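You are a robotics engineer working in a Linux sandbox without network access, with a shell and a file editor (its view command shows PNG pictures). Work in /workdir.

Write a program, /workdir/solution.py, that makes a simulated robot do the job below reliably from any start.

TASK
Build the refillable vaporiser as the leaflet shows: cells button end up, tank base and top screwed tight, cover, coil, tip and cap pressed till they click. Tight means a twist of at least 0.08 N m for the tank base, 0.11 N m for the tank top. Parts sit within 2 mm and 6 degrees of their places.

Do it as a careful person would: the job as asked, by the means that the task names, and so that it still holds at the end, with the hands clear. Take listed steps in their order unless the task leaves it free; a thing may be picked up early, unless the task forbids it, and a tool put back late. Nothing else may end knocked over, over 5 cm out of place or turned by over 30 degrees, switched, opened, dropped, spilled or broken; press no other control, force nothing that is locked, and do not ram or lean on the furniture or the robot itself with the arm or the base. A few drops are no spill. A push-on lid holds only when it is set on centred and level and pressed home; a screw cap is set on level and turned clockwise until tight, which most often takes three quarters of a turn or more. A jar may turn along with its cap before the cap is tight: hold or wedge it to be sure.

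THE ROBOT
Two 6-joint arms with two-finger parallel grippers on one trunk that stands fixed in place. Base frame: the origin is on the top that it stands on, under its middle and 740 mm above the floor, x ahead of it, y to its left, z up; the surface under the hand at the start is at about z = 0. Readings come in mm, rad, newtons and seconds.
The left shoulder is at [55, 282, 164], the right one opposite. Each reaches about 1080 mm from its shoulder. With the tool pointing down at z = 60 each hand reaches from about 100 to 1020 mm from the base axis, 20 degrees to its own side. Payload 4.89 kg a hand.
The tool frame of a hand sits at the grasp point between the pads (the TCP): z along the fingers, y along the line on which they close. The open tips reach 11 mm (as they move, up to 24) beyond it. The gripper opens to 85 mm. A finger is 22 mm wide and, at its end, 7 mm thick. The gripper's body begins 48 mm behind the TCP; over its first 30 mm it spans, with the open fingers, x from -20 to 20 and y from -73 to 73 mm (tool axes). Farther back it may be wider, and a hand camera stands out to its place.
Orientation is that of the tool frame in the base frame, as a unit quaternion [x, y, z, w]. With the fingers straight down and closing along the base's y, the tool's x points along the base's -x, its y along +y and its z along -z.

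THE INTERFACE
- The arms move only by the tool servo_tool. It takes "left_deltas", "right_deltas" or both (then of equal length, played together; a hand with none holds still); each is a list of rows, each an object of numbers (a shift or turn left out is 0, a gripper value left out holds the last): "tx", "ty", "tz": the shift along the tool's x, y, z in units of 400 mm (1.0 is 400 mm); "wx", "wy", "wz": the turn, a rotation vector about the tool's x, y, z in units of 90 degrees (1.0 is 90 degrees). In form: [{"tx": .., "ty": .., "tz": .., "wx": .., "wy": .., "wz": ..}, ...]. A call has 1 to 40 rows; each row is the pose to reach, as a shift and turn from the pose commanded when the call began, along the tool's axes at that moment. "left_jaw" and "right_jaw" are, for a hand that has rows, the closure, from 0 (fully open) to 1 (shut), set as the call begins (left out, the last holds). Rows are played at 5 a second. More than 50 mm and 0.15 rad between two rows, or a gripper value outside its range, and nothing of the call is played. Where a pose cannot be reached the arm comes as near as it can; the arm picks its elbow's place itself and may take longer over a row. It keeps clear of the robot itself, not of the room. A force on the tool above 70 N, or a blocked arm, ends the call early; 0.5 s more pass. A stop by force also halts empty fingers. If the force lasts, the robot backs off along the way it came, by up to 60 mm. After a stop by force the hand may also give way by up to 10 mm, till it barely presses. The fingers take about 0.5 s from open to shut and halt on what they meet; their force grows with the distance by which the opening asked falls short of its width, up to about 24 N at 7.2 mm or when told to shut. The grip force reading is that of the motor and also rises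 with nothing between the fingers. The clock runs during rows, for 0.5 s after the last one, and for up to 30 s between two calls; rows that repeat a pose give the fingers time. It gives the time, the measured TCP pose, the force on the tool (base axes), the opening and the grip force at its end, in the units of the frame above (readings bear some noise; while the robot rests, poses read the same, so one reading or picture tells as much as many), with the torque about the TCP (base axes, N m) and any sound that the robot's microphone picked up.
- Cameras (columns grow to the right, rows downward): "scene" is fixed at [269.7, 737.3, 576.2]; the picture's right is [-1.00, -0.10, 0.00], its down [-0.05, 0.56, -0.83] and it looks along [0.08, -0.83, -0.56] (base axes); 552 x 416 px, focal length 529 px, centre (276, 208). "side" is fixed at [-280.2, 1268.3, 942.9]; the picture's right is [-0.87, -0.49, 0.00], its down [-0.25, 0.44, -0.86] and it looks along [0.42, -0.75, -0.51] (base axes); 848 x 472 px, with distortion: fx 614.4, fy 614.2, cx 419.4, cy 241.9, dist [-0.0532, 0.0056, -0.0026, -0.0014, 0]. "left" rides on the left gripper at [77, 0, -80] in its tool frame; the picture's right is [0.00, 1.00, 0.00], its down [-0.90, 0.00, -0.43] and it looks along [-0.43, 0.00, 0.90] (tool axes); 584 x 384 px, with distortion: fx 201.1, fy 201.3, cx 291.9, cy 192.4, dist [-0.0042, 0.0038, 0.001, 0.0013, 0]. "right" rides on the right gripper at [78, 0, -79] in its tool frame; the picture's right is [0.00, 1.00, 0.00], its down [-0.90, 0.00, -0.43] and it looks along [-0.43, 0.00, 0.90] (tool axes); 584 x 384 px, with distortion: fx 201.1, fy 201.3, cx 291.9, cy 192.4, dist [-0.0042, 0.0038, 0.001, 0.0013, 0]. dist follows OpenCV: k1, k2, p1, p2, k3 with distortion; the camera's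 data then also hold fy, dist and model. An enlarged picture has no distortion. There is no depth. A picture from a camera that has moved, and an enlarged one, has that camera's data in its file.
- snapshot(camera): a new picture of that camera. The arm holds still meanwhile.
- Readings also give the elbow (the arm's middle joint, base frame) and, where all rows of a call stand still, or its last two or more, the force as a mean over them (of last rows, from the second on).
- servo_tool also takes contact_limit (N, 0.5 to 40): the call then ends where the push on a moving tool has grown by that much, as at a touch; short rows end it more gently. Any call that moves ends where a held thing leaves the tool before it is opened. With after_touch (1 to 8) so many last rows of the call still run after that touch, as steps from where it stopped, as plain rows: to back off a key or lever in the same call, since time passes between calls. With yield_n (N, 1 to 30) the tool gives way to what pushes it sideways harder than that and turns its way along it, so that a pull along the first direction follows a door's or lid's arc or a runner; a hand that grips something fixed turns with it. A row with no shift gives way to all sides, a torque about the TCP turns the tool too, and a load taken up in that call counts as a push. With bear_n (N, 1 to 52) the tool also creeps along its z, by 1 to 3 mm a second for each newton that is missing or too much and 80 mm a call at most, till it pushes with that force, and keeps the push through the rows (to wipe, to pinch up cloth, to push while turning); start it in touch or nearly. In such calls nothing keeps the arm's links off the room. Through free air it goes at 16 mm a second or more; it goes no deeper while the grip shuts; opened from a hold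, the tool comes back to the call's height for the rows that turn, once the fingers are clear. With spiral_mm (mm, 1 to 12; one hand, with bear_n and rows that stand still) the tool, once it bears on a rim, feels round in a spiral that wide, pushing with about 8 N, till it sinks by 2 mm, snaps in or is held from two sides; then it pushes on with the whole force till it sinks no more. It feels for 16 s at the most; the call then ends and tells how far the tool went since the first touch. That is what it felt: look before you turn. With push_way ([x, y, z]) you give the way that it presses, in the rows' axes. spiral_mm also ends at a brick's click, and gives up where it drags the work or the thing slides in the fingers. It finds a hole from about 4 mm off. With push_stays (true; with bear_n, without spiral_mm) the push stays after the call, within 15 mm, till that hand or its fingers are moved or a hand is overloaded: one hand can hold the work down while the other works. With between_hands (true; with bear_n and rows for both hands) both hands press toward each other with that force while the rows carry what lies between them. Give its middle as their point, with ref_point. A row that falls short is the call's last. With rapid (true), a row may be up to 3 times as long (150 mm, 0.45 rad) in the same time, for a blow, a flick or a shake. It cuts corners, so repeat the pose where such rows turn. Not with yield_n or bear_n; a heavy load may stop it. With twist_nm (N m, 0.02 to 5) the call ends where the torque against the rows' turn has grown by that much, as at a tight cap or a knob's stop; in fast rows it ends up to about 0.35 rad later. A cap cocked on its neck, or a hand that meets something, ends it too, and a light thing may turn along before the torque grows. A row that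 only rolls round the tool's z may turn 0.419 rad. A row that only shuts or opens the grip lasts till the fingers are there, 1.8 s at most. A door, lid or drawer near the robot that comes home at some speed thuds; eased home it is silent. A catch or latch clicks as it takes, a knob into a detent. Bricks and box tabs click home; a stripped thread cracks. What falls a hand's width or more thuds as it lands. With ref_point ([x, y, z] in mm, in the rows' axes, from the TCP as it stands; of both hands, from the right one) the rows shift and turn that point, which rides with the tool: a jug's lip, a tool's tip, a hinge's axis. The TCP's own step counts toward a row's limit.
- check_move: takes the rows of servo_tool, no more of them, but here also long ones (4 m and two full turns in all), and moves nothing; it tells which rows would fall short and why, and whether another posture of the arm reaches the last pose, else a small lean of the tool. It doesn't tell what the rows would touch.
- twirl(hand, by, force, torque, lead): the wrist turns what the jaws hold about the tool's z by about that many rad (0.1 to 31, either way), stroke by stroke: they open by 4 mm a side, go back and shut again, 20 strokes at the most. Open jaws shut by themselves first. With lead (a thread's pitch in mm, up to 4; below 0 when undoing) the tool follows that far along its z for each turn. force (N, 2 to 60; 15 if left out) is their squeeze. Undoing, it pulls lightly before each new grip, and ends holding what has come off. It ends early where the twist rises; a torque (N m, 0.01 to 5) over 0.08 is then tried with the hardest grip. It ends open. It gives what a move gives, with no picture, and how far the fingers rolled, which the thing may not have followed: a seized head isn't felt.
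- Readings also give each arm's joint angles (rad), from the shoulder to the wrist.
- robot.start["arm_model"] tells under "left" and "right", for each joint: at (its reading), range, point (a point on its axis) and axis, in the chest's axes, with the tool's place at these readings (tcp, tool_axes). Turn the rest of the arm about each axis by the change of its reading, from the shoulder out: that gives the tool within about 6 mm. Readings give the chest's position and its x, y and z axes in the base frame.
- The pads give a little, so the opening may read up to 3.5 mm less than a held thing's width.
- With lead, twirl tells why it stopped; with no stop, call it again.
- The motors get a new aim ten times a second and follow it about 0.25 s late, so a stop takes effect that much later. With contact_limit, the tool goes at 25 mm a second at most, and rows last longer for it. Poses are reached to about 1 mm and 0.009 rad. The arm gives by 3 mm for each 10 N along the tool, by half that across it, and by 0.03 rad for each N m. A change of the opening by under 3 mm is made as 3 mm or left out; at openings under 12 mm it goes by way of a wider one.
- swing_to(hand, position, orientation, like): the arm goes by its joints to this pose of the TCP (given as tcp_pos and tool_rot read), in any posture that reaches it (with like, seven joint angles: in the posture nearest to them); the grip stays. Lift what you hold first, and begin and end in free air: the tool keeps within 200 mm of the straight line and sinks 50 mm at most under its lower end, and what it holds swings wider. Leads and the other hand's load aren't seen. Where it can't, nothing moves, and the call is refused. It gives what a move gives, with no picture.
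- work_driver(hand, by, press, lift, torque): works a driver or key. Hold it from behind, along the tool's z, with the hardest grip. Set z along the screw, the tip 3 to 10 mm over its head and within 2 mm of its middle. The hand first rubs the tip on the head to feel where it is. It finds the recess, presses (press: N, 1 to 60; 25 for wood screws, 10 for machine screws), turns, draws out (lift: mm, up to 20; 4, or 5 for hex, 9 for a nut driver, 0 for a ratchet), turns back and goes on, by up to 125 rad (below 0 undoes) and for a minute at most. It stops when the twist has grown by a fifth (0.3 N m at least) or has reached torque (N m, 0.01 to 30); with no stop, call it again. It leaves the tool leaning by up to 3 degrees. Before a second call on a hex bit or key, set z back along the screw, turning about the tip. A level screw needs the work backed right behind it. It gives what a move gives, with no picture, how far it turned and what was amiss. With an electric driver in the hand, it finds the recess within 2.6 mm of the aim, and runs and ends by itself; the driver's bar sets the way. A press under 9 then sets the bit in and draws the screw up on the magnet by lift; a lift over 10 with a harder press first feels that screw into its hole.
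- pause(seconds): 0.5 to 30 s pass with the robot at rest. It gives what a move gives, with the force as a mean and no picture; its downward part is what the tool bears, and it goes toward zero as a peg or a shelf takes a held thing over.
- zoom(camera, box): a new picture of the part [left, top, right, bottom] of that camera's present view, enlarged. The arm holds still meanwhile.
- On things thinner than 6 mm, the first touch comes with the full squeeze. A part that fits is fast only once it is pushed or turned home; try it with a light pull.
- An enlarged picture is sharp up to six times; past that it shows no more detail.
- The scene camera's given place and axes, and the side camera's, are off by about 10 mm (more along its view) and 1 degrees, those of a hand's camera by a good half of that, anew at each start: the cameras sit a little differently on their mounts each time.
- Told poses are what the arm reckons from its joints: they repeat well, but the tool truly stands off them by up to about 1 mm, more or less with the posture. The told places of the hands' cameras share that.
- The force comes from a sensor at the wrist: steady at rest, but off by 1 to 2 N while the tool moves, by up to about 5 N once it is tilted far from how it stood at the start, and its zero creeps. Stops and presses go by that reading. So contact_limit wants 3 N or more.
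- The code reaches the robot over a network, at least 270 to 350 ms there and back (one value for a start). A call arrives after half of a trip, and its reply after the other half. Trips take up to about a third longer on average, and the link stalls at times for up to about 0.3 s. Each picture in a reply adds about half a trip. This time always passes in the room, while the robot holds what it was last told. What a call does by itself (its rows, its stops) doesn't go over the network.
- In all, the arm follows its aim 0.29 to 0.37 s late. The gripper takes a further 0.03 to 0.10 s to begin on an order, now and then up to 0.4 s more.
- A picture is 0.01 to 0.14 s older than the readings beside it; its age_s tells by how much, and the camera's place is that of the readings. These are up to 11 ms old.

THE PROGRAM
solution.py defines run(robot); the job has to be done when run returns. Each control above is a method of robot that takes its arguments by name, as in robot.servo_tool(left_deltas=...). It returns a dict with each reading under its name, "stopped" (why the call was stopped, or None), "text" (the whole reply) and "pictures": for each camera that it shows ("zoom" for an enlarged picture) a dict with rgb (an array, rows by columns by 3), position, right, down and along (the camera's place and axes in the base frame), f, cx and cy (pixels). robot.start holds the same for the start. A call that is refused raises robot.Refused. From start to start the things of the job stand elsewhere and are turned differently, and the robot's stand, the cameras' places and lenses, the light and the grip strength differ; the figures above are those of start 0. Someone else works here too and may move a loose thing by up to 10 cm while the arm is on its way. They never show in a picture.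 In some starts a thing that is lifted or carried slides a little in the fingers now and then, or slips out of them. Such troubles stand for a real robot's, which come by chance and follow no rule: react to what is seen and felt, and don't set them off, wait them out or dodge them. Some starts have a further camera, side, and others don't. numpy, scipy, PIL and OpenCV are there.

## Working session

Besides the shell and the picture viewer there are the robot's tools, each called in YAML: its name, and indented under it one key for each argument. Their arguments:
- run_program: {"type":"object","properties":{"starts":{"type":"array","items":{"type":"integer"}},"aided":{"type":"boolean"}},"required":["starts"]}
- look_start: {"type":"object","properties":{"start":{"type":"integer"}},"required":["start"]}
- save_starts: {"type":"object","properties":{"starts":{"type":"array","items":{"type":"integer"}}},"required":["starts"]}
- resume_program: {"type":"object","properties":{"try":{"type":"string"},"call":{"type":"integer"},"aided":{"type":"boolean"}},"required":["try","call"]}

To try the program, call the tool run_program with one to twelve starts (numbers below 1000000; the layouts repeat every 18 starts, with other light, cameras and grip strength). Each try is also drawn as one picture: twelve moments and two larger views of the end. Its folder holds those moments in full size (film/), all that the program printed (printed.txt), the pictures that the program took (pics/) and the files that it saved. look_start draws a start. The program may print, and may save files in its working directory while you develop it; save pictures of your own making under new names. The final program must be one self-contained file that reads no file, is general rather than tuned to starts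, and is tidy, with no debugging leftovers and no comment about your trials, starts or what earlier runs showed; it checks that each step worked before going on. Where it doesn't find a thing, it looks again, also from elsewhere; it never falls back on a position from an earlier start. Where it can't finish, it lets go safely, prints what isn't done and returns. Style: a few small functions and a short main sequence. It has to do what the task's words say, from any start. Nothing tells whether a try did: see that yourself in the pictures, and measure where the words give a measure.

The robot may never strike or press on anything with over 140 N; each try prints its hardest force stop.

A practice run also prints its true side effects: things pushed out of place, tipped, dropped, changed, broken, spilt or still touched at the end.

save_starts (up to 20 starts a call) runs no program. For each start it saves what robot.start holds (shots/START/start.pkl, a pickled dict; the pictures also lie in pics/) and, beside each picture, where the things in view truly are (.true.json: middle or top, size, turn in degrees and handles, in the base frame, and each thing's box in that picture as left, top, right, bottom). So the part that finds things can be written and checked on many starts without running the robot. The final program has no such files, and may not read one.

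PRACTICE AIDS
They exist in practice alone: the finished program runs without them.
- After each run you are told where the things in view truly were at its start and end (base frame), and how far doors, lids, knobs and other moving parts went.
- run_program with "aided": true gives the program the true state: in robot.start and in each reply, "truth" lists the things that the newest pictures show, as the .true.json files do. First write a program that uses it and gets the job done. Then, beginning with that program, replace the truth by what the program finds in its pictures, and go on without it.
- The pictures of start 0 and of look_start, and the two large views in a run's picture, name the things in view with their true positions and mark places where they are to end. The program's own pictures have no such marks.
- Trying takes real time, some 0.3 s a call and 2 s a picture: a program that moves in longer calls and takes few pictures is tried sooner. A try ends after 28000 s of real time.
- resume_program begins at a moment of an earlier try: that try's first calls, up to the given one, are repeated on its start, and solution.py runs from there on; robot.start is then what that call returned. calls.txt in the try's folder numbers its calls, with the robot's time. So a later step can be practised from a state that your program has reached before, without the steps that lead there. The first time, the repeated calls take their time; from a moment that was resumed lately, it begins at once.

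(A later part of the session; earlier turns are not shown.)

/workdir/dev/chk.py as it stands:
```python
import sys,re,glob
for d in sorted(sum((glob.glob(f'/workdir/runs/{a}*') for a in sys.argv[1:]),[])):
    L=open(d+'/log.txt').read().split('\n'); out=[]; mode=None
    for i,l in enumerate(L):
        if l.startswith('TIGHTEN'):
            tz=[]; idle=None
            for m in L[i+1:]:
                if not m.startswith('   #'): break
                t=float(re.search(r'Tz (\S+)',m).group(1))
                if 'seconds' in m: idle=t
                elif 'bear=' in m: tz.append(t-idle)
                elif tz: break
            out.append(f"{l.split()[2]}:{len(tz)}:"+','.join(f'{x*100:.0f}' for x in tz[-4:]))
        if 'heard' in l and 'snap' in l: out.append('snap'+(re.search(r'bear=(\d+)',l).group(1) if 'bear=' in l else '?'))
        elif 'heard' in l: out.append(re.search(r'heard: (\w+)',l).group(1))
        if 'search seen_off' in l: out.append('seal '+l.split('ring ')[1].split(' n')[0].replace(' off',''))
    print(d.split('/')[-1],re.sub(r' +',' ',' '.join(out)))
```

run_program:
  starts: [79,81,76,84,88,74,86,78]
  aided: true

```text
start 79: the program ran to its end; ended at 1762 s after 838 calls; force stops 0; side effects: none; picture: runs/048_start79/film.png
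truly, at the start (base frame, mm): vaporiser body middle [160.0, 22.0, 38.0], turned 24.0 degrees; battery cell middle [388.0, 10.0, 33.0], turned -75.0 degrees; battery cell middle [214.0, 96.0, 33.0], turned 111.0 degrees; air ring middle [284.0, -229.0, 17.0], turned -90.0 degrees; seal ring middle [284.0, -281.0, 16.0], turned -90.0 degrees; tank tube middle [269.0, 62.0, 13.0], turned -67.0 degrees; cell cover middle [346.0, -57.0, 8.0], turned 32.0 degrees; tank base middle [254.0, -2.0, 15.0], turned -172.0 degrees; tank top middle [236.0, -152.0, 12.0], turned -179.0 degrees; drip tip middle [166.0, -191.0, 8.0], turned -119.0 degrees; leaflet middle [555.0, -7.0, 133.0], turned -83.0 degrees; dosing plunger middle [334.0, 256.0, 63.0], turned -90.0 degrees; dosing plunger middle [334.0, 300.0, 63.0], turned -90.0 degrees; dosing plunger middle [334.0, 344.0, 63.0], turned -90.0 degrees
truly, at the end (base frame, mm): vaporiser body middle [160.0, 28.0, 38.0], turned 11.0 degrees; battery cell middle [133.0, 22.0, 39.0], turned -89.0 degrees; battery cell middle [156.0, 27.0, 39.0], turned 92.0 degrees; air ring middle [186.0, 33.0, 89.0], turned -137.0 degrees; seal ring middle [185.0, 33.0, 95.0], turned -119.0 degrees; tank tube middle [185.0, 33.0, 110.0], turned -49.0 degrees; cell cover middle [144.0, 25.0, 68.0], turned 11.0 degrees; tank base middle [185.0, 33.0, 87.0], turned 166.0 degrees; tank top middle [185.0, 33.0, 123.0], turned 165.0 degrees; drip tip middle [185.0, 33.0, 140.0], turned -22.0 degrees; dust cap middle [185.0, 33.0, 147.0], turned 54.0 degrees; dosing plunger middle [334.0, 256.0, 63.0], turned -90.0 degrees; thumb nut middle [244.0, 265.0, 9.0], turned -90.0 degrees; dosing plunger middle [334.0, 300.0, 63.0], turned -90.0 degrees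; dosing plunger middle [334.0, 344.0, 63.0], turned -90.0 degrees; thumb nut middle [244.0, 335.0, 9.0], turned -90.0 degrees
Setback: the first cell has slipped out
Setback: the left arm fell short: stopped in row 7 (left hand): the held thing left the tool; the commanded pose is now the measured one
Setback: there is no way to take the coil
Setback: the left arm fell short: stopped in row 37 (left hand): the held thing left the tool; the commanded pose is now the measured one
Setback: the tube has moved
The vaporiser is built.

start 81: the program ran to its end; ended at 1440 s after 644 calls; force stops 0; side effects: none; picture: runs/048_start81/film.png
truly, at the start (base frame, mm): vaporiser body middle [25.0, -204.0, 38.0], turned 71.0 degrees; battery cell middle [286.0, 327.0, 9.0], turned 179.0 degrees; battery cell middle [238.0, 39.0, 33.0], turned -85.0 degrees; air ring middle [234.0, -79.0, 17.0], turned -90.0 degrees; seal ring middle [234.0, -131.0, 16.0], turned -90.0 degrees; tank tube middle [122.0, 98.0, 13.0], turned 102.0 degrees; cell cover middle [10.0, 197.0, 8.0], turned -30.0 degrees; tank base middle [119.0, -231.0, 15.0], turned -50.0 degrees; heating coil middle [222.0, -221.0, 6.0], turned 61.0 degrees; tank top middle [298.0, 57.0, 12.0], turned -154.0 degrees; drip tip middle [188.0, -114.0, 8.0], turned -32.0 degrees; dust cap middle [137.0, -164.0, 7.0], turned 20.0 degrees; leaflet middle [517.0, 8.0, 133.0], turned -93.0 degrees
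truly, at the end (base frame, mm): vaporiser body middle [26.0, -207.0, 38.0], turned 74.0 degrees; battery cell middle [25.0, -212.0, 39.0], turned 41.0 degrees; battery cell middle [19.0, -234.0, 39.0], turned -55.0 degrees; air ring middle [33.0, -183.0, 89.0], turned -92.0 degrees; seal ring middle [33.0, -183.0, 95.0], turned 151.0 degrees; tank tube middle [33.0, -183.0, 110.0], turned 56.0 degrees; cell cover middle [22.0, -223.0, 68.0], turned 75.0 degrees; tank base middle [33.0, -183.0, 87.0], turned -81.0 degrees; heating coil middle [33.0, -183.0, 106.0], turned -89.0 degrees; tank top middle [33.0, -183.0, 123.0], turned -159.0 degrees; drip tip middle [33.0, -183.0, 140.0], turned 7.0 degrees; dust cap middle [33.0, -183.0, 147.0], turned 50.0 degrees
Setback: the cover has moved
The vaporiser is built.

start 76: the program ran to its end; ended at 1303 s after 609 calls; force stops 0; side effects: none; picture: runs/048_start76/film.png
truly, at the start (base frame, mm): vaporiser body middle [351.0, 21.0, 38.0], turned 108.0 degrees; battery cell middle [252.0, 212.0, 33.0], turned 112.0 degrees; battery cell middle [278.0, 0.0, 33.0], turned -154.0 degrees; air ring middle [284.0, -129.0, 17.0], turned -90.0 degrees; seal ring middle [284.0, -181.0, 16.0], turned -90.0 degrees; tank tube middle [172.0, 215.0, 13.0], turned -78.0 degrees; cell cover middle [157.0, -4.0, 8.0], turned -89.0 degrees; tank base middle [183.0, -168.0, 15.0], turned 97.0 degrees; heating coil middle [315.0, -258.0, 6.0], turned 74.0 degrees; tank top middle [224.0, -110.0, 12.0], turned -159.0 degrees; drip tip middle [232.0, -275.0, 8.0], turned -100.0 degrees; dust cap middle [310.0, -72.0, 7.0], turned -146.0 degrees; leaflet middle [549.0, 43.0, 133.0], turned -89.0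 degrees; dosing plunger middle [334.0, 356.0, 63.0], turned -90.0 degrees; dosing plunger middle [334.0, 400.0, 63.0], turned -90.0 degrees; dosing plunger middle [334.0, 444.0, 63.0], turned -90.0 degrees
truly, at the end (base frame, mm): vaporiser body middle [356.0, 18.0, 38.0], turned 108.0 degrees; battery cell middle [365.0, -9.0, 39.0], turned 131.0 degrees; battery cell middle [357.0, 14.0, 39.0], turned -122.0 degrees; air ring middle [348.0, 42.0, 89.0], turned -87.0 degrees; seal ring middle [348.0, 42.0, 95.0], turned -42.0 degrees; tank tube middle [348.0, 42.0, 110.0], turned -89.0 degrees; cell cover middle [361.0, 3.0, 68.0], turned -72.0 degrees; tank base middle [348.0, 42.0, 87.0], turned 115.0 degrees; heating coil middle [348.0, 42.0, 106.0], turned 134.0 degrees; tank top middle [348.0, 42.0, 123.0], turned -140.0 degrees; drip tip middle [348.0, 42.0, 140.0], turned -87.0 degrees; dust cap middle [348.0, 42.0, 147.0], turned -158.0 degrees; leaflet middle [549.0, 43.0, 133.0], turned -89.0 degrees; dosing plunger middle [334.0, 356.0, 63.0], turned -90.0 degrees; dosing plunger middle [334.0, 400.0, 63.0], turned -90.0 degrees; thumb nut middle [244.0, 365.0, 9.0], turned -90.0 degrees
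The vaporiser is built.

start 84: the program ran to its end; ended at 1075 s after 523 calls; force stops 0; side effects: none; picture: runs/048_start84/film.png
truly, at the start (base frame, mm): vaporiser body middle [277.0, 17.0, 38.0], turned 28.0 degrees; battery cell middle [230.0, 151.0, 33.0], turned -22.0 degrees; battery cell middle [165.0, -83.0, 33.0], turned 99.0 degrees; air ring middle [234.0, -179.0, 17.0], turned -90.0 degrees; seal ring middle [234.0, -231.0, 16.0], turned -90.0 degrees; tank tube middle [100.0, -102.0, 13.0], turned -90.0 degrees; cell cover middle [102.0, 106.0, 8.0], turned 52.0 degrees; tank base middle [291.0, -87.0, 15.0], turned 62.0 degrees; heating coil middle [158.0, -291.0, 6.0], turned -56.0 degrees; tank top middle [83.0, -189.0, 12.0], turned -52.0 degrees; drip tip middle [139.0, -181.0, 8.0], turned -85.0 degrees; dust cap middle [-29.0, -207.0, 7.0], turned -95.0 degrees; leaflet middle [505.0, 13.0, 133.0], turned -97.0 degrees; dosing plunger middle [284.0, 306.0, 63.0], turned -90.0 degrees; dosing plunger middle [284.0, 350.0, 63.0], turned -90.0 degrees; dosing plunger middle [284.0, 394.0, 63.0], turned -90.0 degrees
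truly, at the end (base frame, mm): vaporiser body middle [281.0, 14.0, 38.0], turned 30.0 degrees; battery cell middle [257.0, 0.0, 39.0], turned -8.0 degrees; battery cell middle [277.0, 12.0, 39.0], turned 129.0 degrees; air ring middle [303.0, 26.0, 89.0], turned -136.0 degrees; seal ring middle [303.0, 26.0, 95.0], turned -59.0 degrees; tank tube middle [304.0, 26.0, 110.0], turned -30.0 degrees; cell cover middle [267.0, 6.0, 68.0], turned -150.0 degrees; tank base middle [303.0, 26.0, 87.0], turned 107.0 degrees; tank top middle [303.0, 26.0, 123.0], turned -32.0 degrees; drip tip middle [303.0, 26.0, 140.0], turned -8.0 degrees; dust cap middle [303.0, 26.0, 147.0], turned -96.0 degrees; leaflet middle [505.0, 13.0, 133.0], turned -97.0 degrees; dosing plunger middle [284.0, 306.0, 63.0], turned -90.0 degrees; dosing plunger middle [284.0, 350.0, 63.0], turned -90.0 degrees; thumb nut middle [194.0, 315.0, 9.0], turned -90.0 degrees; dosing plunger middle [284.0, 394.0, 63.0], turned -90.0 degrees
The vaporiser is built.

start 88: the program ran to its end; ended at 1807 s after 855 calls; force stops 0; side effects: none; picture: runs/048_start88/film.png
truly, at the start (base frame, mm): vaporiser body middle [268.0, 42.0, 38.0], turned -45.0 degrees; battery cell middle [318.0, 223.0, 33.0], turned 138.0 degrees; battery cell middle [107.0, 53.0, 33.0], turned 53.0 degrees; air ring middle [234.0, -179.0, 17.0], turned -90.0 degrees; seal ring middle [234.0, -231.0, 16.0], turned -86.0 degrees; tank tube middle [26.0, -145.0, 13.0], turned 98.0 degrees; cell cover middle [73.0, -67.0, 8.0], turned 146.0 degrees; tank base middle [334.0, -63.0, 15.0], turned -54.0 degrees; heating coil middle [110.0, -4.0, 6.0], turned -76.0 degrees; tank top middle [202.0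, -35.0, 12.0], turned -171.0 degrees; drip tip middle [277.0, -89.0, 8.0], turned 8.0 degrees; dust cap middle [430.0, -268.0, 7.0], turned -16.0 degrees; leaflet middle [487.0, 3.0, 133.0], turned -92.0 degrees; dosing plunger middle [284.0, 306.0, 63.0], turned -90.0 degrees; dosing plunger middle [284.0, 350.0, 63.0], turned -90.0 degrees
truly, at the end (base frame, mm): vaporiser body middle [182.0, 115.0, 38.0], turned -42.0 degrees; battery cell middle [179.0, 117.0, 39.0], turned 111.0 degrees; battery cell middle [161.0, 133.0, 39.0], turned 146.0 degrees; air ring middle [201.0, 98.0, 89.0], turned -42.0 degrees; seal ring middle [201.0, 98.0, 95.0], turned -36.0 degrees; tank tube middle [201.0, 98.0, 110.0], turned -109.0 degrees; cell cover middle [170.0, 126.0, 68.0], turned 138.0 degrees; tank base middle [201.0, 97.0, 87.0], turned -21.0 degrees; heating coil middle [201.0, 97.0, 106.0], turned 136.0 degrees; tank top middle [201.0, 97.0, 123.0], turned -162.0 degrees; drip tip middle [201.0, 97.0, 140.0], turned 101.0 degrees; dust cap middle [201.0, 97.0, 147.0], turned -120.0 degrees; dosing plunger middle [284.0, 306.0, 63.0], turned -90.0 degrees; dosing plunger middle [284.0, 350.0, 63.0], turned -90.0 degrees; thumb nut middle [194.0, 315.0, 9.0], turned -90.0 degrees; leaflet middle [487.0, 3.0, 133.0], turned -92.0 degrees
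Setback: the coil has moved
Setback: the dust cap has slipped out
Setback: the fingers missed the dust cap
Setback: the dust cap has slipped out
The vaporiser is built.

start 74: the program ran to its end; ended at 1445 s after 684 calls; force stops 0; side effects: none; picture: runs/048_start74/film.png
truly, at the start (base frame, mm): vaporiser body middle [256.0, 112.0, 38.0], turned -58.0 degrees; battery cell middle [272.0, 200.0, 33.0], turned 115.0 degrees; battery cell middle [408.0, 95.0, 33.0], turned -95.0 degrees; air ring middle [334.0, -79.0, 17.0], turned -90.0 degrees; seal ring middle [334.0, -131.0, 16.0], turned -90.0 degrees; tank tube middle [470.0, 67.0, 13.0], turned -39.0 degrees; cell cover middle [447.0, -12.0, 8.0], turned 94.0 degrees; tank base middle [352.0, -220.0, 15.0], turned -71.0 degrees; heating coil middle [300.0, 27.0, 6.0], turned -60.0 degrees; tank top middle [574.0, -209.0, 12.0], turned -86.0 degrees; drip tip middle [364.0, 141.0, 8.0], turned -123.0 degrees; dust cap middle [274.0, -237.0, 7.0], turned 28.0 degrees; leaflet middle [614.0, 41.0, 133.0], turned -89.0 degrees; dosing plunger middle [384.0, 406.0, 63.0], turned -90.0 degrees; dosing plunger middle [384.0, 450.0, 63.0], turned -90.0 degrees; dosing plunger middle [384.0, 494.0, 63.0], turned -90.0 degrees
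truly, at the end (base frame, mm): vaporiser body middle [272.0, 111.0, 38.0], turned -88.0 degrees; battery cell middle [272.0, 115.0, 39.0], turned 118.0 degrees; battery cell middle [271.0, 139.0, 39.0], turned -122.0 degrees; air ring middle [273.0, 85.0, 89.0], turned -88.0 degrees; seal ring middle [273.0, 86.0, 95.0], turned -89.0 degrees; tank tube middle [273.0, 86.0, 110.0], turned -67.0 degrees; cell cover middle [271.0, 128.0, 69.0], turned 92.0 degrees; tank base middle [273.0, 85.0, 87.0], turned -164.0 degrees; heating coil middle [273.0, 85.0, 106.0], turned 60.0 degrees; tank top middle [273.0, 85.0, 123.0], turned -47.0 degrees; drip tip middle [273.0, 85.0, 140.0], turned -108.0 degrees; dust cap middle [273.0, 85.0, 147.0], turned 74.0 degrees; leaflet middle [614.0, 41.0, 133.0], turned -89.0 degrees; dosing plunger middle [384.0, 406.0, 63.0], turned -90.0 degrees; thumb nut middle [294.0, 415.0, 9.0], turned -90.0 degrees; dosing plunger middle [384.0, 450.0, 63.0], turned -90.0 degrees
Setback: the tank base has moved
The vaporiser is built.

start 86: the program ran to its end; ended at 1432 s after 646 calls; force stops 0; side effects: none; picture: runs/048_start86/film.png
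truly, at the start (base frame, mm): vaporiser body middle [148.0, -269.0, 38.0], turned 39.0 degrees; battery cell middle [202.0, 141.0, 33.0], turned 145.0 degrees; battery cell middle [266.0, 61.0, 33.0], turned -29.0 degrees; air ring middle [234.0, -129.0, 17.0], turned -90.0 degrees; seal ring middle [234.0, -181.0, 16.0], turned -90.0 degrees; tank tube middle [146.0, 187.0, 13.0], turned -13.0 degrees; cell cover middle [51.0, 97.0, 8.0], turned -81.0 degrees; tank base middle [242.0, -46.0, 15.0], turned -92.0 degrees; heating coil middle [193.0, 115.0, 6.0], turned 2.0 degrees; tank top middle [282.0, 12.0, 12.0], turned 160.0 degrees; drip tip middle [124.0, -56.0, 8.0], turned -22.0 degrees; dust cap middle [362.0, 42.0, 7.0], turned 85.0 degrees; leaflet middle [528.0, -2.0, 133.0], turned -89.0 degrees
truly, at the end (base frame, mm): vaporiser body middle [446.0, 303.0, 38.0], turned 123.0 degrees; battery cell middle [461.0, 279.0, 39.0], turned -138.0 degrees; battery cell middle [448.0, 299.0, 39.0], turned 48.0 degrees; air ring middle [432.0, 324.0, 89.0], turned 108.0 degrees; seal ring middle [432.0, 324.0, 95.0], turned -135.0 degrees; tank tube middle [432.0, 324.0, 110.0], turned 110.0 degrees; cell cover middle [455.0, 289.0, 68.0], turned -57.0 degrees; tank base middle [432.0, 324.0, 87.0], turned 15.0 degrees; heating coil middle [432.0, 324.0, 106.0], turned -112.0 degrees; tank top middle [432.0, 324.0, 123.0], turned -81.0 degrees; drip tip middle [432.0, 324.0, 140.0], turned 53.0 degrees; dust cap middle [432.0, 324.0, 147.0], turned 121.0 degrees; dosing plunger middle [284.0, 356.0, 63.0], turned -90.0 degrees; dosing plunger middle [284.0, 400.0, 63.0], turned -90.0 degrees; dosing plunger middle [284.0, 444.0, 63.0], turned -90.0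 degrees; thumb nut middle [194.0, 365.0, 9.0], turned -90.0 degrees
Setback: the tank top has moved
The vaporiser is built.

start 78: the program ran to its end; ended at 2144 s after 983 calls; force stops 0; side effects: none; picture: runs/048_start78/film.png
truly, at the start (base frame, mm): vaporiser body middle [375.0, -109.0, 38.0], turned 126.0 degrees; battery cell middle [392.0, 53.0, 33.0], turned -155.0 degrees; battery cell middle [247.0, 39.0, 33.0], turned 138.0 degrees; air ring middle [284.0, -179.0, 17.0], turned -90.0 degrees; seal ring middle [284.0, -231.0, 16.0], turned -90.0 degrees; tank tube middle [257.0, 114.0, 13.0], turned -103.0 degrees; cell cover middle [169.0, 149.0, 8.0], turned 77.0 degrees; tank base middle [75.0, -222.0, 15.0], turned -87.0 degrees; heating coil middle [209.0, -139.0, 6.0], turned -84.0 degrees; tank top middle [351.0, 4.0, 12.0], turned 111.0 degrees; drip tip middle [212.0, -99.0, 8.0], turned -180.0 degrees; dust cap middle [166.0, -228.0, 7.0], turned 143.0 degrees; leaflet middle [555.0, 71.0, 133.0], turned -94.0 degrees; dosing plunger middle [334.0, 306.0, 63.0], turned -90.0 degrees; dosing plunger middle [334.0, 350.0, 63.0], turned -90.0 degrees; dosing plunger middle [334.0, 394.0, 63.0], turned -90.0 degrees
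truly, at the end (base frame, mm): vaporiser body middle [484.0, -200.0, 38.0], turned 117.0 degrees; battery cell middle [496.0, -225.0, 39.0], turned -121.0 degrees; battery cell middle [486.0, -204.0, 39.0], turned -165.0 degrees; air ring middle [472.0, -177.0, 89.0], turned -94.0 degrees; seal ring middle [472.0, -177.0, 95.0], turned -95.0 degrees; tank tube middle [472.0, -177.0, 110.0], turned -94.0 degrees; cell cover middle [491.0, -214.0, 68.0], turned 117.0 degrees; tank base middle [472.0, -177.0, 87.0], turned -13.0 degrees; heating coil middle [472.0, -177.0, 106.0], turned 46.0 degrees; tank top middle [472.0, -177.0, 123.0], turned 129.0 degrees; drip tip middle [472.0, -177.0, 140.0], turned -161.0 degrees; dust cap middle [472.0, -177.0, 147.0], turned 167.0 degrees; leaflet middle [555.0, 71.0, 133.0], turned -94.0 degrees
Setback: the fingers missed the body
Setback: the left arm fell short: stopped in row 7 (left hand): the held thing left the tool; the commanded pose is now the measured one
Setback: the fingers met something on their way to the tank base
Setback: the fingers met something on their way to the tank base
Setback: the tank base doesn't get tight
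Setback: the left arm fell short: stopped in row 26 (left hand): the held thing left the tool; the commanded pose is now the measured one
The vaporiser is built.
```

```bash
cd /workdir; grep -c "leant\|hardest press" runs/048_*/log.txt; cat dev/sb.sh; python dev/chk.py 048 | cut -c1-260; grep -n "PRINT" runs/048_start78/log.txt runs/048_start88/log.txt runs/048_start79/log.txt | cut -c1-150
```

```text
runs/048_start74/log.txt:0
runs/048_start76/log.txt:0
runs/048_start78/log.txt:0
runs/048_start79/log.txt:0
runs/048_start81/log.txt:0
runs/048_start84/log.txt:0
runs/048_start86/log.txt:0
runs/048_start88/log.txt:0
#!/bin/bash
# setbacks with call numbers
awk '{ if (match($0,/^   #[0-9]+/)) n=substr($1,2)+0; if ($0 ~ /PRINT|REFUSED|thud|crack|out of reach|left the tool/) print n": "substr($0,1,150) }' /workdir/runs/$1/log.txt | sed -E 's/ +/ /g'
048_start74 snap? base:8:7,11,14,16 snap30 seal 0.21 [ 0.2 -0.9 0.3] top:12:0,7,13,16 top:5:17,13,13,18 snap30 snap20
048_start76 snap20 base:5:12,11,13,24 snap20 seal 0.21 [ 2.3 -1.2 1.3] top:2:13,22 snap20 snap30
048_start78 snap20 thud base:2:14,20 snap30 seal 0.27 [1.6 0.3 0.8] top:7:17,14,17,20 thud snap30 snap20
048_start79 thud snap20 base:6:12,14,13,18 snap20 seal 0.22 [ 0.7 -0.3 0.3] top:2:10,24 snap20 snap30
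048_start81 snap12 base:3:13,13,20 snap12 seal 0.18 [ 1.5 -1.6 1.1] top:2:14,19 snap30 snap20
048_start84 snap12 base:2:5,16 snap20 seal 0.20 [ 1.3 -1.8 1.1] top:4:4,9,8,21 snap20 snap20
048_start86 snap20 base:2:12,24 snap12 seal 0.30 [ 0.1 -0.3 0.2] top:1:18 snap30 snap30
048_start88 snap20 base:4:10,10,5,19 snap20 seal 0.20 [ 0.6 -0.5 -0. ] top:3:7,9,18 snap30 snap30
runs/048_start78/log.txt:66:PRINT Setback: the fingers missed the body
runs/048_start78/log.txt:302:PRINT Setback: the left arm fell short: stopped in row 7 (left hand): the held thing left the tool; the commanded pose is
runs/048_start78/log.txt:349:PRINT Setback: the fingers met something on their way to the tank base
runs/048_start78/log.txt:395:PRINT Setback: the fingers met something on their way to the tank base
runs/048_start78/log.txt:640:PRINT Setback: the tank base doesn't get tight
runs/048_start78/log.txt:1093:PRINT Setback: the left arm fell short: stopped in row 26 (left hand): the held thing left the tool; the commanded pose 
runs/048_start78/log.txt:1248:PRINT The vaporiser is built.
runs/048_start88/log.txt:413:PRINT Setback: the coil has moved
runs/048_start88/log.txt:935:PRINT Setback: the dust cap has slipped out
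runs/048_start88/log.txt:979:PRINT Setback: the fingers missed the dust cap
runs/048_start88/log.txt:1059:PRINT Setback: the dust cap has slipped out
runs/048_start88/log.txt:1129:PRINT The vaporiser is built.
runs/048_start79/log.txt:69:PRINT Setback: the first cell has slipped out
runs/048_start79/log.txt:125:PRINT Setback: the left arm fell short: stopped in row 7 (left hand): the held thing left the tool; the commanded pose is
runs/048_start79/log.txt:446:PRINT Setback: there is no way to take the coil
runs/048_start79/log.txt:498:PRINT Setback: the left arm fell short: stopped in row 37 (left hand): the held thing left the tool; the commanded pose i
runs/048_start79/log.txt:714:PRINT Setback: the tube has moved
runs/048_start79/log.txt:1081:PRINT The vaporiser is built.
```

```bash
cd /workdir; awk '/^LAY cover/,/^TAKE/' runs/048_start74/log.txt | head -40 | cut -c1-190; grep -n "sight_seat body" runs/048_start74/log.txt | awk 'NR%2==0' | cut -c1-200
```

```text
48:  fit k[2] sight_seat body borne 0.78 moved [-0.02 -0.18  0.  ] 0.0deg -> [256.4 112.5   0. ] yaw -57.9 z[0.0, 0.0, 1.0] (vs truth@68 [0.4 0.5 0. ] tilt 0 yaw -58.0)
94:  search sight_seat body 0.73 off [ 0.3 -0.3  0. ] n 96
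96:  fit k[14] sight_seat body borne 0.73 moved [ 0. -0.  0.] 0.0deg -> [256.7 112.2   0. ] yaw -57.9 z[0.0, 0.0, 1.0] (vs truth@96 [0.7 0.2 0. ] tilt 0 yaw -58.0)
142:  fit k[24] sight_seat body borne 0.70 moved [ 0.08 -0.07  0.  ] 0.3deg -> [256.5 112.4   0. ] yaw -57.9 z[0.0, 0.0, 1.0] (vs truth@124 [0.5 0.4 0. ] tilt 0 yaw -58.0)
193:  search sight_seat body 0.70 off [0. 0. 0.] n 157
195:  fit k[36] sight_seat body borne 0.69 moved [-0. -0.  0.] 0.0deg -> [256.6 112.4   0. ] yaw -57.8 z[0.0, 0.0, 1.0] (vs truth@157 [0.6 0.4 0. ] tilt 0 yaw -58.0)
237:  fit k[42] sight_seat body borne 0.59 moved [ 0.01 -0.08  0.  ] 0.0deg -> [256.7 112.4   0. ] yaw -57.9 z[0.0, 0.0, 1.0] (vs truth@163 [0.7 0.4 0. ] tilt 0 yaw -58.0)
271:  search sight_seat body 0.71 off [-0.3  0.3  0. ] n 226
273:  fit k[53] sight_seat body borne 0.67 moved [-0.  0.  0.] 0.0deg -> [256.5 112.5   0. ] yaw -57.8 z[0.0, 0.0, 1.0] (vs truth@226 [0.5 0.5 0. ] tilt 0 yaw -58.0)
307:  fit k[62] sight_seat body borne 0.68 moved [-0.01 -0.03  0.  ] 0.0deg -> [256.5 112.5   0. ] yaw -57.7 z[0.0, 0.0, 1.0] (vs truth@246 [0.5 0.5 0. ] tilt 0 yaw -58.0)
397:  search sight_seat body 0.59 off [0.3 0.3 0. ] n 315
399:  fit k[76] sight_seat body borne 0.78 moved [ 0.04 -0.01  0.  ] 0.0deg -> [260.2 113.    0. ] yaw -63.1 z[0.0, 0.0, 1.0] (vs truth@315 [ 0.2 -0.   0. ] tilt 0 yaw -63.0)
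445:  fit k[86] sight_seat body borne 0.77 moved [-0.08  0.01  0.  ] 0.5deg -> [260.2 113.2   0. ] yaw -63.0 z[0.0, 0.0, 1.0] (vs truth@343 [0.2 0.2 0. ] tilt 0 yaw -63.0)
479:  search sight_seat body 0.70 off [ 0.  -0.3  0. ] n 363
481:  fit k[97] sight_seat body borne 0.79 moved [0.01 0.02 0.  ] 0.0deg -> [260.  112.9   0. ] yaw -62.8 z[0.0, 0.0, 1.0] (vs truth@363 [ 0.  -0.1  0. ] tilt 0 yaw -63.0)
561:  fit k[107] sight_seat body borne 0.77 moved [-0.15 -0.05  0.  ] 0.6deg -> [259.9 111.9   0. ] yaw -63.6 z[0.0, 0.0, 1.0] (vs truth@425 [-0.1 -0.1  0. ] tilt 0 yaw -64.0)
614:  search sight_seat body 0.67 off [0.3 0.  0. ] n 460
616:  fit k[119] sight_seat body borne 0.80 moved [0.02 0.   0.  ] 0.0deg -> [260.3 111.7   0. ] yaw -63.6 z[0.0, 0.0, 1.0] (vs truth@460 [0.3 0.7 0. ] tilt 0 yaw -64.0)
662:  fit k[129] sight_seat body borne 0.60 moved [-0.01  0.09  0.  ] 0.1deg -> [260.3 111.5   0. ] yaw -63.6 z[0.0, 0.0, 1.0] (vs truth@488 [0.3 0.5 0. ] tilt 0 yaw -64.0)
697:  search sight_seat body 0.65 off [0. 0. 0.] n 508
699:  fit k[140] sight_seat body borne 0.62 moved [-0.06 -0.12  0.  ] 0.0deg -> [260.4 111.6   0. ] yaw -63.4 z[0.0, 0.0, 1.0] (vs truth@508 [0.4 0.6 0. ] tilt 0 yaw -64.0)
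817:  fit k[152] sight_seat body borne 0.75 moved [-0.01  0.45  0.  ] 0.1deg -> [271.9 112.2   0. ] yaw -88.5 z[0.0, 0.0, 1.0] (vs truth@604 [-0.1  0.2  0. ] tilt 0 yaw -88.0)
851:  search sight_seat body 0.66 off [ 0.3 -0.3  0. ] n 624
853:  fit k[163] sight_seat body borne 0.80 moved [-0.   -0.02  0.  ] 0.0deg -> [272.2 111.9   0. ] yaw -88.4 z[0.0, 0.0, 1.0] (vs truth@624 [ 0.2 -0.1  0. ] tilt 0 yaw -88.0)
902:  fit k[173] sight_seat body borne 0.76 moved [ 0.21 -0.03  0.  ] 0.5deg -> [272.7 111.4   0. ] yaw -88.3 z[0.0, 0.0, 1.0] (vs truth@654 [0.7 0.4 0. ] tilt 0 yaw -88.0)
```

```bash
cd /workdir; sed -n 198,300p runs/048_start74/log.txt | grep -v "identify\|fit k\|search" | cut -c1-170 | head -70; cat dev/chk.py
```

```text
   #158 t315 l12 jaw=45 p 430.9 -200.8 148.5 F 0 -0.3 0.5 Tz 0.0 w 45.2 0.1 
   #160 t318 l7 jaw=45 p 331.2 -227.5 123 F 0.9 0.2 -0.4 Tz 0.0 w 45.2 0.0 
  measure k[37, 38] tank base 0:0.64 21:0.33 21:0.30 21:0.31 21:0.29 103:0.26 90:0.30 90:0.22 [ 352.9 -220.7    0. ] yaw 0.0 z[0.0, 0.0, 1.0] (vs truth@161 [ 0.9 -0.7  0.
   #162 check_move every row is in reach
  grasp building=True pitch -0>0 w 25.0 at [ 352.9 -220.7   39.6] yaw 15
TAKE cpu 101
   #163 t324 l4 jaw=37 p 353.6 -220.5 68.4 F -0.7 0.3 -0.2 Tz 0.0 w 37.1 0.1 
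STILL_THERE tank base cpu 101
PRINT Setback: the tank base has moved
RECOVER body cpu 101
   #165 t327 l4  p 353.3 -220.4 108.6 F -0.2 0.3 -0.6 Tz -0.01 w 37.1 0.1 
FIND_PARTS cpu 101
   #166 t332 l21 jaw=85 p 332 401.2 250.7 F 0.8 -1.3 0.1 Tz 0.02 w 85.3 0.0 
   #171 t337 l7 jaw=85 p 387.3 234.5 249.8 F 0.4 0.3 0.7 Tz 0.02 w 85.3 0.2 
   #176 t342 l7 jaw=85 p 263.9 117.3 250.2 F 1.5 -0.7 -0.4 Tz 0.09 w 85.3 0.0 
   #181 t347 l11 jaw=85 p 188.3 10 249.9 F 0.8 0.2 -1 Tz 0.06 w 85.3 0.1 
   #186 t353 l9 jaw=85 p 324.9 -216.8 249.7 F -1.1 1 -0.8 Tz 0.08 w 85.3 0.0 
   #191 t362 l31 jaw=85 p 417.5 -235.2 250.4 F -0.8 0.3 -0.6 Tz 0.01 w 85.3 0.0 
   #196 t367 l7 jaw=85 p 342.8 -54 250 F 0.4 -1.4 1 Tz 0.05 w 85.3 0.2 
INSPECT body cpu 141
   #201 t404 l20 jaw=45 p 297.6 43.9 209.8 F 0.6 -0.2 0.1 Tz 0.0 w 45.2 0.0 
   #203 t407 l6 jaw=45 p 243 131.4 183.5 F -0.3 0 -0.4 Tz 0.01 w 45.2 0.0 
  measure k[40, 41] body 0:0.76 0:0.56 0:0.24 0:0.29 0:0.16 [256.7 112.5   0. ] yaw -57.8 z[0.0, 0.0, 1.0] (vs truth@163 [0.7 0.5 0. ] tilt 0 yaw -58.0)
SIGHT_SEAT body tank base cpu 146
   #205 t420 l16 jaw=45 p 338.7 131.7 209.8 F 0.3 0.1 -0.2 Tz -0.01 w 45.2 0.2 
  grasp building=False pitch 35>-55 w 30.0 at [ 259.5 -288.3   29.8] yaw 0
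INSPECT tank base cpu 151
   #207 t427 l16 jaw=45 p 349.6 -289.4 148.8 F -0.2 -0.3 -0.2 Tz 0.01 w 45.2 0.0 
   #209 t431 l9 jaw=45 p 246.2 -289.9 123 F 0.2 0 -0.1 Tz 0.0 w 45.2 0.0 
  measure k[44, 45] tank base 180:0.36 0:0.14 21:0.16 21:0.14 21:0.14 21:0.13 90:0.19 90:0.13 [ 269.2 -288.4   30.5] yaw 180.0 z[0.0, 0.0, -1.0] (vs truth@163 [-8.8 -2.4 
   #211 check_move every row is in reach
  grasp building=False pitch 35>-55 w 30.0 at [ 259.  -288.4   29.8] yaw 0
TAKE cpu 157
   #212 t439 l6 jaw=42 p 235.8 -288.5 68.6 F 1.3 -1.9 2 Tz 0.09 w 42.5 0.0 
STILL_THERE tank base cpu 157
   #214 t443 l9 contact=5 p 259.4 -287.8 29.7 F 0.1 -1.5 2 Tz 0.06 w 42.5 0.2 
STILL_THERE tank base cpu 157
SIGHT_HOLD tank base cpu 157
   #217 t446 l2 jaw=21 p 259.2 -288 30 F 0.9 -1.3 4.7 Tz 0.11 w 29.6 42.0 
   #218 t449 l6  p 236.2 -288.2 67.8 F 1.6 -1.7 0.5 Tz 0.08 w 29.6 41.5 
PUT_DOWN cpu 158
   #219 t456 l24  p 226.2 -74.1 55.2 F 3.9 -3 -0.7 Tz 0.36 w 29.6 42.6 
SIGHT_HOLD tank base cpu 159
  slide 0.2
   #221 t459 l7 contact=4 p 225.5 -73.8 31.4 F 3.6 -3 -1.2 Tz 0.33 w 29.6 41.5 
   #222 t462 l14 contact=3 p 225.5 -73.8 25 F 3.6 -3 -0.3 Tz 0.34 w 29.6 41.5 stopped in row 9 changed by as much as was asked
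   #223 t464 l2 jaw=42 p 225.4 -73.8 25 F 3.6 -3.1 -0.7 Tz 0.33 w 42.2 0.1 
   #224 t466 l7  p 238.2 -103.6 65 F 4 -3 -1.5 Tz 0.36 w 42.2 0.1 
SIGHT_SEAT body tank base cpu 160
   #225 t476 l24 jaw=45 p 340 132.4 208.8 F 0.4 -0.8 0.7 Tz 0.01 w 45.2 0.0 
  grasp building=False pitch 35>-55 w 30.0 at [216.6 -52.1  27.9] yaw -68
INSPECT tank base cpu 165
   #227 t483 l17 jaw=45 p 248.8 -134.5 148.5 F 0.4 0 0.2 Tz 0.02 w 45.2 0.0 
   #229 t486 l6 jaw=45 p 210.3 -38.8 122.5 F 0.2 -0.6 0.2 Tz 0.02 w 45.2 0.2 
  measure k[54, 55] tank base 103:0.57 0:0.28 103:0.55 21:0.28 21:0.26 90:0.34 21:0.28 90:0.31 [227.6 -69.7  17.8] yaw -65.8 z[-0.4, 0.888, -0.225] (vs truth@230 [ 0.5 -0
   #231 check_move every row is in reach
  grasp building=False pitch 35>-55 w 30.0 at [217.9 -48.4  30. ] yaw -66
TAKE cpu 169
   #232 t493 l7 jaw=42 p 208.8 -27.2 69.6 F -0.8 0.4 0.8 Tz 0.01 w 42.2 0.0 
STILL_THERE tank base cpu 169
   #234 t496 l9 contact=5 p 218 -47.5 30.4 F -1 1.1 1.6 Tz 0.0 w 42.2 0.1 
STILL_THERE tank base cpu 169
SIGHT_HOLD tank base cpu 170
   #237 t500 l2 jaw=21 p 217.8 -48.6 30.6 F -0.6 1.5 4.5 Tz -0.05 w 29.9 42.4 
   #238 t502 l6  p 208.9 -27 69.5 F -0.8 0.5 0.4 Tz -0.01 w 29.9 41.5 
PUT_DOWN cpu 170
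   #239 t510 l24  p 194.5 -74.2 54.5 F 0.6 1.7 -2.1 Tz 0.21 w 29.9 42.6 
SIGHT_HOLD tank base cpu 171
  slide 0.8
   #241 t513 l7 contact=4 p 194.3 -74.1 31.3 F 0.9 1.4 -1.5 Tz 0.19 w 29.9 42.3 
import sys,re,glob
for d in sorted(sum((glob.glob(f'/workdir/runs/{a}*') for a in sys.argv[1:]),[])):
    L=open(d+'/log.txt').read().split('\n'); out=[]; mode=None
    for i,l in enumerate(L):
        if l.startswith('TIGHTEN'):
            tz=[]; idle=None
            for m in L[i+1:]:
                if not m.startswith('   #'): break
                t=float(re.search(r'Tz (\S+)',m).group(1))
                if 'seconds' in m: idle=t
                elif 'bear=' in m: tz.append(t-idle)
                elif tz: break
            out.append(f"{l.split()[2]}:{len(tz)}:"+','.join(f'{x*100:.0f}' for x in tz[-4:]))
        if 'heard' in l and 'snap' in l: out.append('snap'+(re.search(r'bear=(\d+)',l).group(1) if 'bear=' in l else '?'))
        elif 'heard' in l: out.append(re.search(r'heard: (\w+)',l).group(1))
        if 'search seen_off' in l: out.append('seal '+l.split('ring ')[1].split(' n')[0].replace(' off',''))
    print(d.split('/')[-1],re.sub(r' +',' ',' '.join(out)))
```

```bash
cd /workdir; sed -n 160,196p runs/048_start74/log.txt | grep -v "identify\|search" | cut -c1-200; echo; sed -n 165,200p runs/048_start76/log.txt | grep -v "identify\|search\|fit k" | cut -c1-170 | head -30; grep -h -o "cell cover middle \[[^]]*\]" -r runs/04[0-8]*/*.txt 2>/dev/null | head
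```

```text
  fit k[30] sight_hold cover borne 0.64 moved [ 0.07 -0.19  1.  ] 0.5deg -> [447.6 -12.7  -1. ] yaw -86.2 z[-0.001, 0.008, 1.0] (vs truth@134 [ 0.6 -0.6 -1.3] tilt 0 yaw 94.0)
  fit k[31] sight_hold cover borne 0.64 moved [ 0.07 -0.2  -0.  ] 0.5deg -> [447.6 -12.7  -1. ] yaw -86.2 z[-0.001, 0.008, 1.0] (vs truth@134 [ 0.6 -0.6 -1.3] tilt 0 yaw 94.0)
   #135 t264 l2 jaw=23 p 447.4 -12.5 28.1 F 0.2 -0.5 0.9 Tz 0.03 w 32.0 42.1 
   #136 t266 l4  p 447.8 -12.2 51.8 F 0.2 0.1 -0.4 Tz -0.02 w 32.0 41.9 
LAY body cover cpu 91
   #137 t270 l11  p 247.4 125.8 116.9 F 0.8 0.3 0.2 Tz 0.02 w 32.0 42.9 
STILL_THERE body cpu 91
  fit k[32] still_there body borne 0.44 moved [-0.35  0.42 -0.25] 0.0deg -> [256.2 112.8  -0.3] yaw -57.9 z[0.0, 0.0, 1.0] (vs truth@138 [ 0.2  0.8 -0.3] tilt 0 yaw -58.0)
SIGHT_HOLD cover cpu 92
  fit k[33] sight_hold cover borne 0.68 moved [ 0.07 -0.08  0.02] 0.0deg -> [247.3 125.5  87.9] yaw -57.9 z[-0.007, 0.006, 1.0] (vs truth@139 [ 0.2 -0.4 -1.4] tilt 0 yaw 122.0)
  fit k[34] sight_hold cover borne 0.54 moved [ 0.04 -0.16  0.05] 0.8deg -> [247.3 125.4  88.4] yaw -57.9 z[-0.014, 0.018, 1.0] (vs truth@139 [ 0.2 -0.5 -1. ] tilt 0 yaw 122.0)
  slide 0.1
SLIP_IN cover cpu 92
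   #140 t272 l2  p 247.5 126.8 117.1 F 0.3 -0.4 -0.2 Tz 0.02 w 32.0 42.3 
   #141 t276 l14 contact=4 p 247.7 126.4 89.3 F 0 -0.3 2.1 Tz 0.02 w 32.0 42.2 stopped in row 13 changed by as much as was asked
FASTEN body cover cpu 92
   #142 t278 l2 jaw=44 p 247.7 126.4 89.3 F -0.1 -0.2 0.5 Tz 0.01 w 43.9 0.2 heard: snap
TAMP body cover cpu 92
   #143 t279 l3  p 247.6 126.4 111.3 F 0.1 -0.2 -0.4 Tz 0.0 w 43.9 0.1 
   #144 t281 l2 jaw=0 p 247.6 126.4 111.2 F 0.3 0.2 -0.6 Tz -0.01 w 0.0 34.7 
   #145 t282 l2  p 247.6 126.4 111.2 F 0.2 0.2 -0.4 Tz -0.01 w 0.0 34.9 
   #146 t285 l9 contact=4 p 247.7 126.2 100.8 F -0.2 0.4 1.3 Tz 0.0 w 0.0 33.3 stopped in row 8 changed by as much as was asked
   #147 t288 l8 bear=12 p 247.8 126.2 100.8 F -2.8 2.3 12.2 Tz -0.01 w 0.0 33.0 
   #148 t289 l2  p 247.9 126.1 101.9 F 0 0.5 0 Tz -0.01 w 0.0 34.3 
   #149 t290 l2  p 247.6 126.5 112.5 F -0.5 -0.1 -0.6 Tz -0.01 w 0.0 34.5 
   #150 t292 l2  p 248.7 127.5 112.8 F 0.1 0 -0.5 Tz -0.03 w 0.0 34.9 
   #151 t294 l10 contact=4 p 248.8 126.9 101 F 0.2 0.3 0.5 Tz -0.01 w 0.0 32.9 stopped in row 9 changed by as much as was asked
   #152 t297 l8 bear=12 p 248.9 126.9 101 F -2.4 2.2 11.6 Tz -0.01 w 0.0 32.9 
   #153 t298 l2  p 248.8 126.9 101.1 F 0 0.3 0.4 Tz -0.01 w 0.0 32.8 
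   #154 t300 l2  p 247.8 127.3 111.6 F -0.1 -0.2 -1.1 Tz -0.01 w 0.0 34.3 
   #155 t302 l3  p 247.7 127.2 136.5 F 0.1 0.3 -0.4 Tz 0.0 w 0.0 34.8 
SIGHT_SEAT body tank base cpu 93
   #156 t310 l16 jaw=45 p 338.4 132.2 210.5 F 0.3 -0.5 -0.2 Tz -0.01 w 45.2 0.0 
  fit k[35] sight_seat body borne 0.69 moved [ 0.13 -0.    0.  ] 0.1deg -> [256.6 112.4   0. ] yaw -57.8 z[0.0, 0.0, 1.0] (vs truth@157 [0.6 0.4 0. ] tilt 0 yaw -58.0)
  fit k[36] sight_seat body borne 0.69 moved [-0. -0.  0.] 0.0deg -> [256.6 112.4   0. ] yaw -57.8 z[0.0, 0.0, 1.0] (vs truth@157 [0.6 0.4 0. ] tilt 0 yaw -58.0)
  grasp building=True pitch -0>0 w 25.0 at [ 353.1 -220.    39.6] yaw 15

SIGHT_HOLD cover cpu 94
   #141 t280 l2 jaw=41.8 p 156.5 -4.2 22.1 F -0.5 0.1 -0.4 Tz 0.02 w 50.4 33.2 
   #142 t282 l4  p 156.2 -4.2 48.1 F 0 -0.5 -0.7 Tz -0.01 w 50.4 32.6 
PUT_DOWN cpu 94
   #143 t285 l5  p 179.4 79.8 51.7 F 0.2 -1.2 0.2 Tz 0.01 w 50.4 32.7 
SIGHT_HOLD cover cpu 95
  slide 0.1
   #145 t288 l7 contact=4 p 179.9 79.9 28.9 F 0.1 -0.4 -0.2 Tz 0.01 w 50.4 32.3 
   #146 t291 l14 contact=3 p 179.8 79.9 22.3 F -0.4 -1.1 -0.2 Tz 0.02 w 50.4 31.8 stopped in row 10 changed by as much as was asked
   #147 t293 l2 jaw=62.8 p 179.8 80 22.3 F -0.2 -0.8 0.1 Tz 0.0 w 62.8 0.0 
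   #148 t295 l4  p 179.9 80 48.8 F -0.3 -0.6 -0.7 Tz -0.02 w 62.8 0.2 
SIGHT_SEAT body cover cpu 96
   #149 t300 l17 jaw=45 p 374.6 -64 218.1 F -0.3 -0.2 0.1 Tz 0.01 w 44.8 0.1 
  grasp building=True pitch -1>0 w 32.0 at [180.   79.8  27.9] yaw -68
INSPECT cover cpu 97
   #151 t304 l8 jaw=45 p 202.3 13 149.3 F 0 -0.6 0 Tz 0.01 w 44.8 0.1 
   #153 t307 l6 jaw=45 p 163.2 107.7 122.4 F 0.2 -0.3 0.2 Tz 0.01 w 44.8 0.1 
  measure k[36, 37] cover 0:0.51 0:0.51 0:0.51 180:0.37 180:0.37 180:0.37 180:0.37 0:0.29 [179.6  80.    0. ] yaw 112.5 z[0.0, 0.0, 1.0] (vs truth@154 [-0.4 -0.  -0.3] ti
   #155 check_move every row is in reach
  grasp building=True pitch -0>0 w 32.0 at [179.6  80.   27.6] yaw -68
TAKE cpu 101
   #156 t313 l4 jaw=44 p 179.4 79.6 51.8 F 0 -0.2 -0.2 Tz 0.01 w 44.8 0.1 
STILL_THERE cover cpu 101
   #158 t316 l6 contact=5 p 179.7 80.1 27.9 F 0 0.2 -0.3 Tz 0.0 w 44.8 0.1 
STILL_THERE cover cpu 101
SIGHT_HOLD cover cpu 101
```

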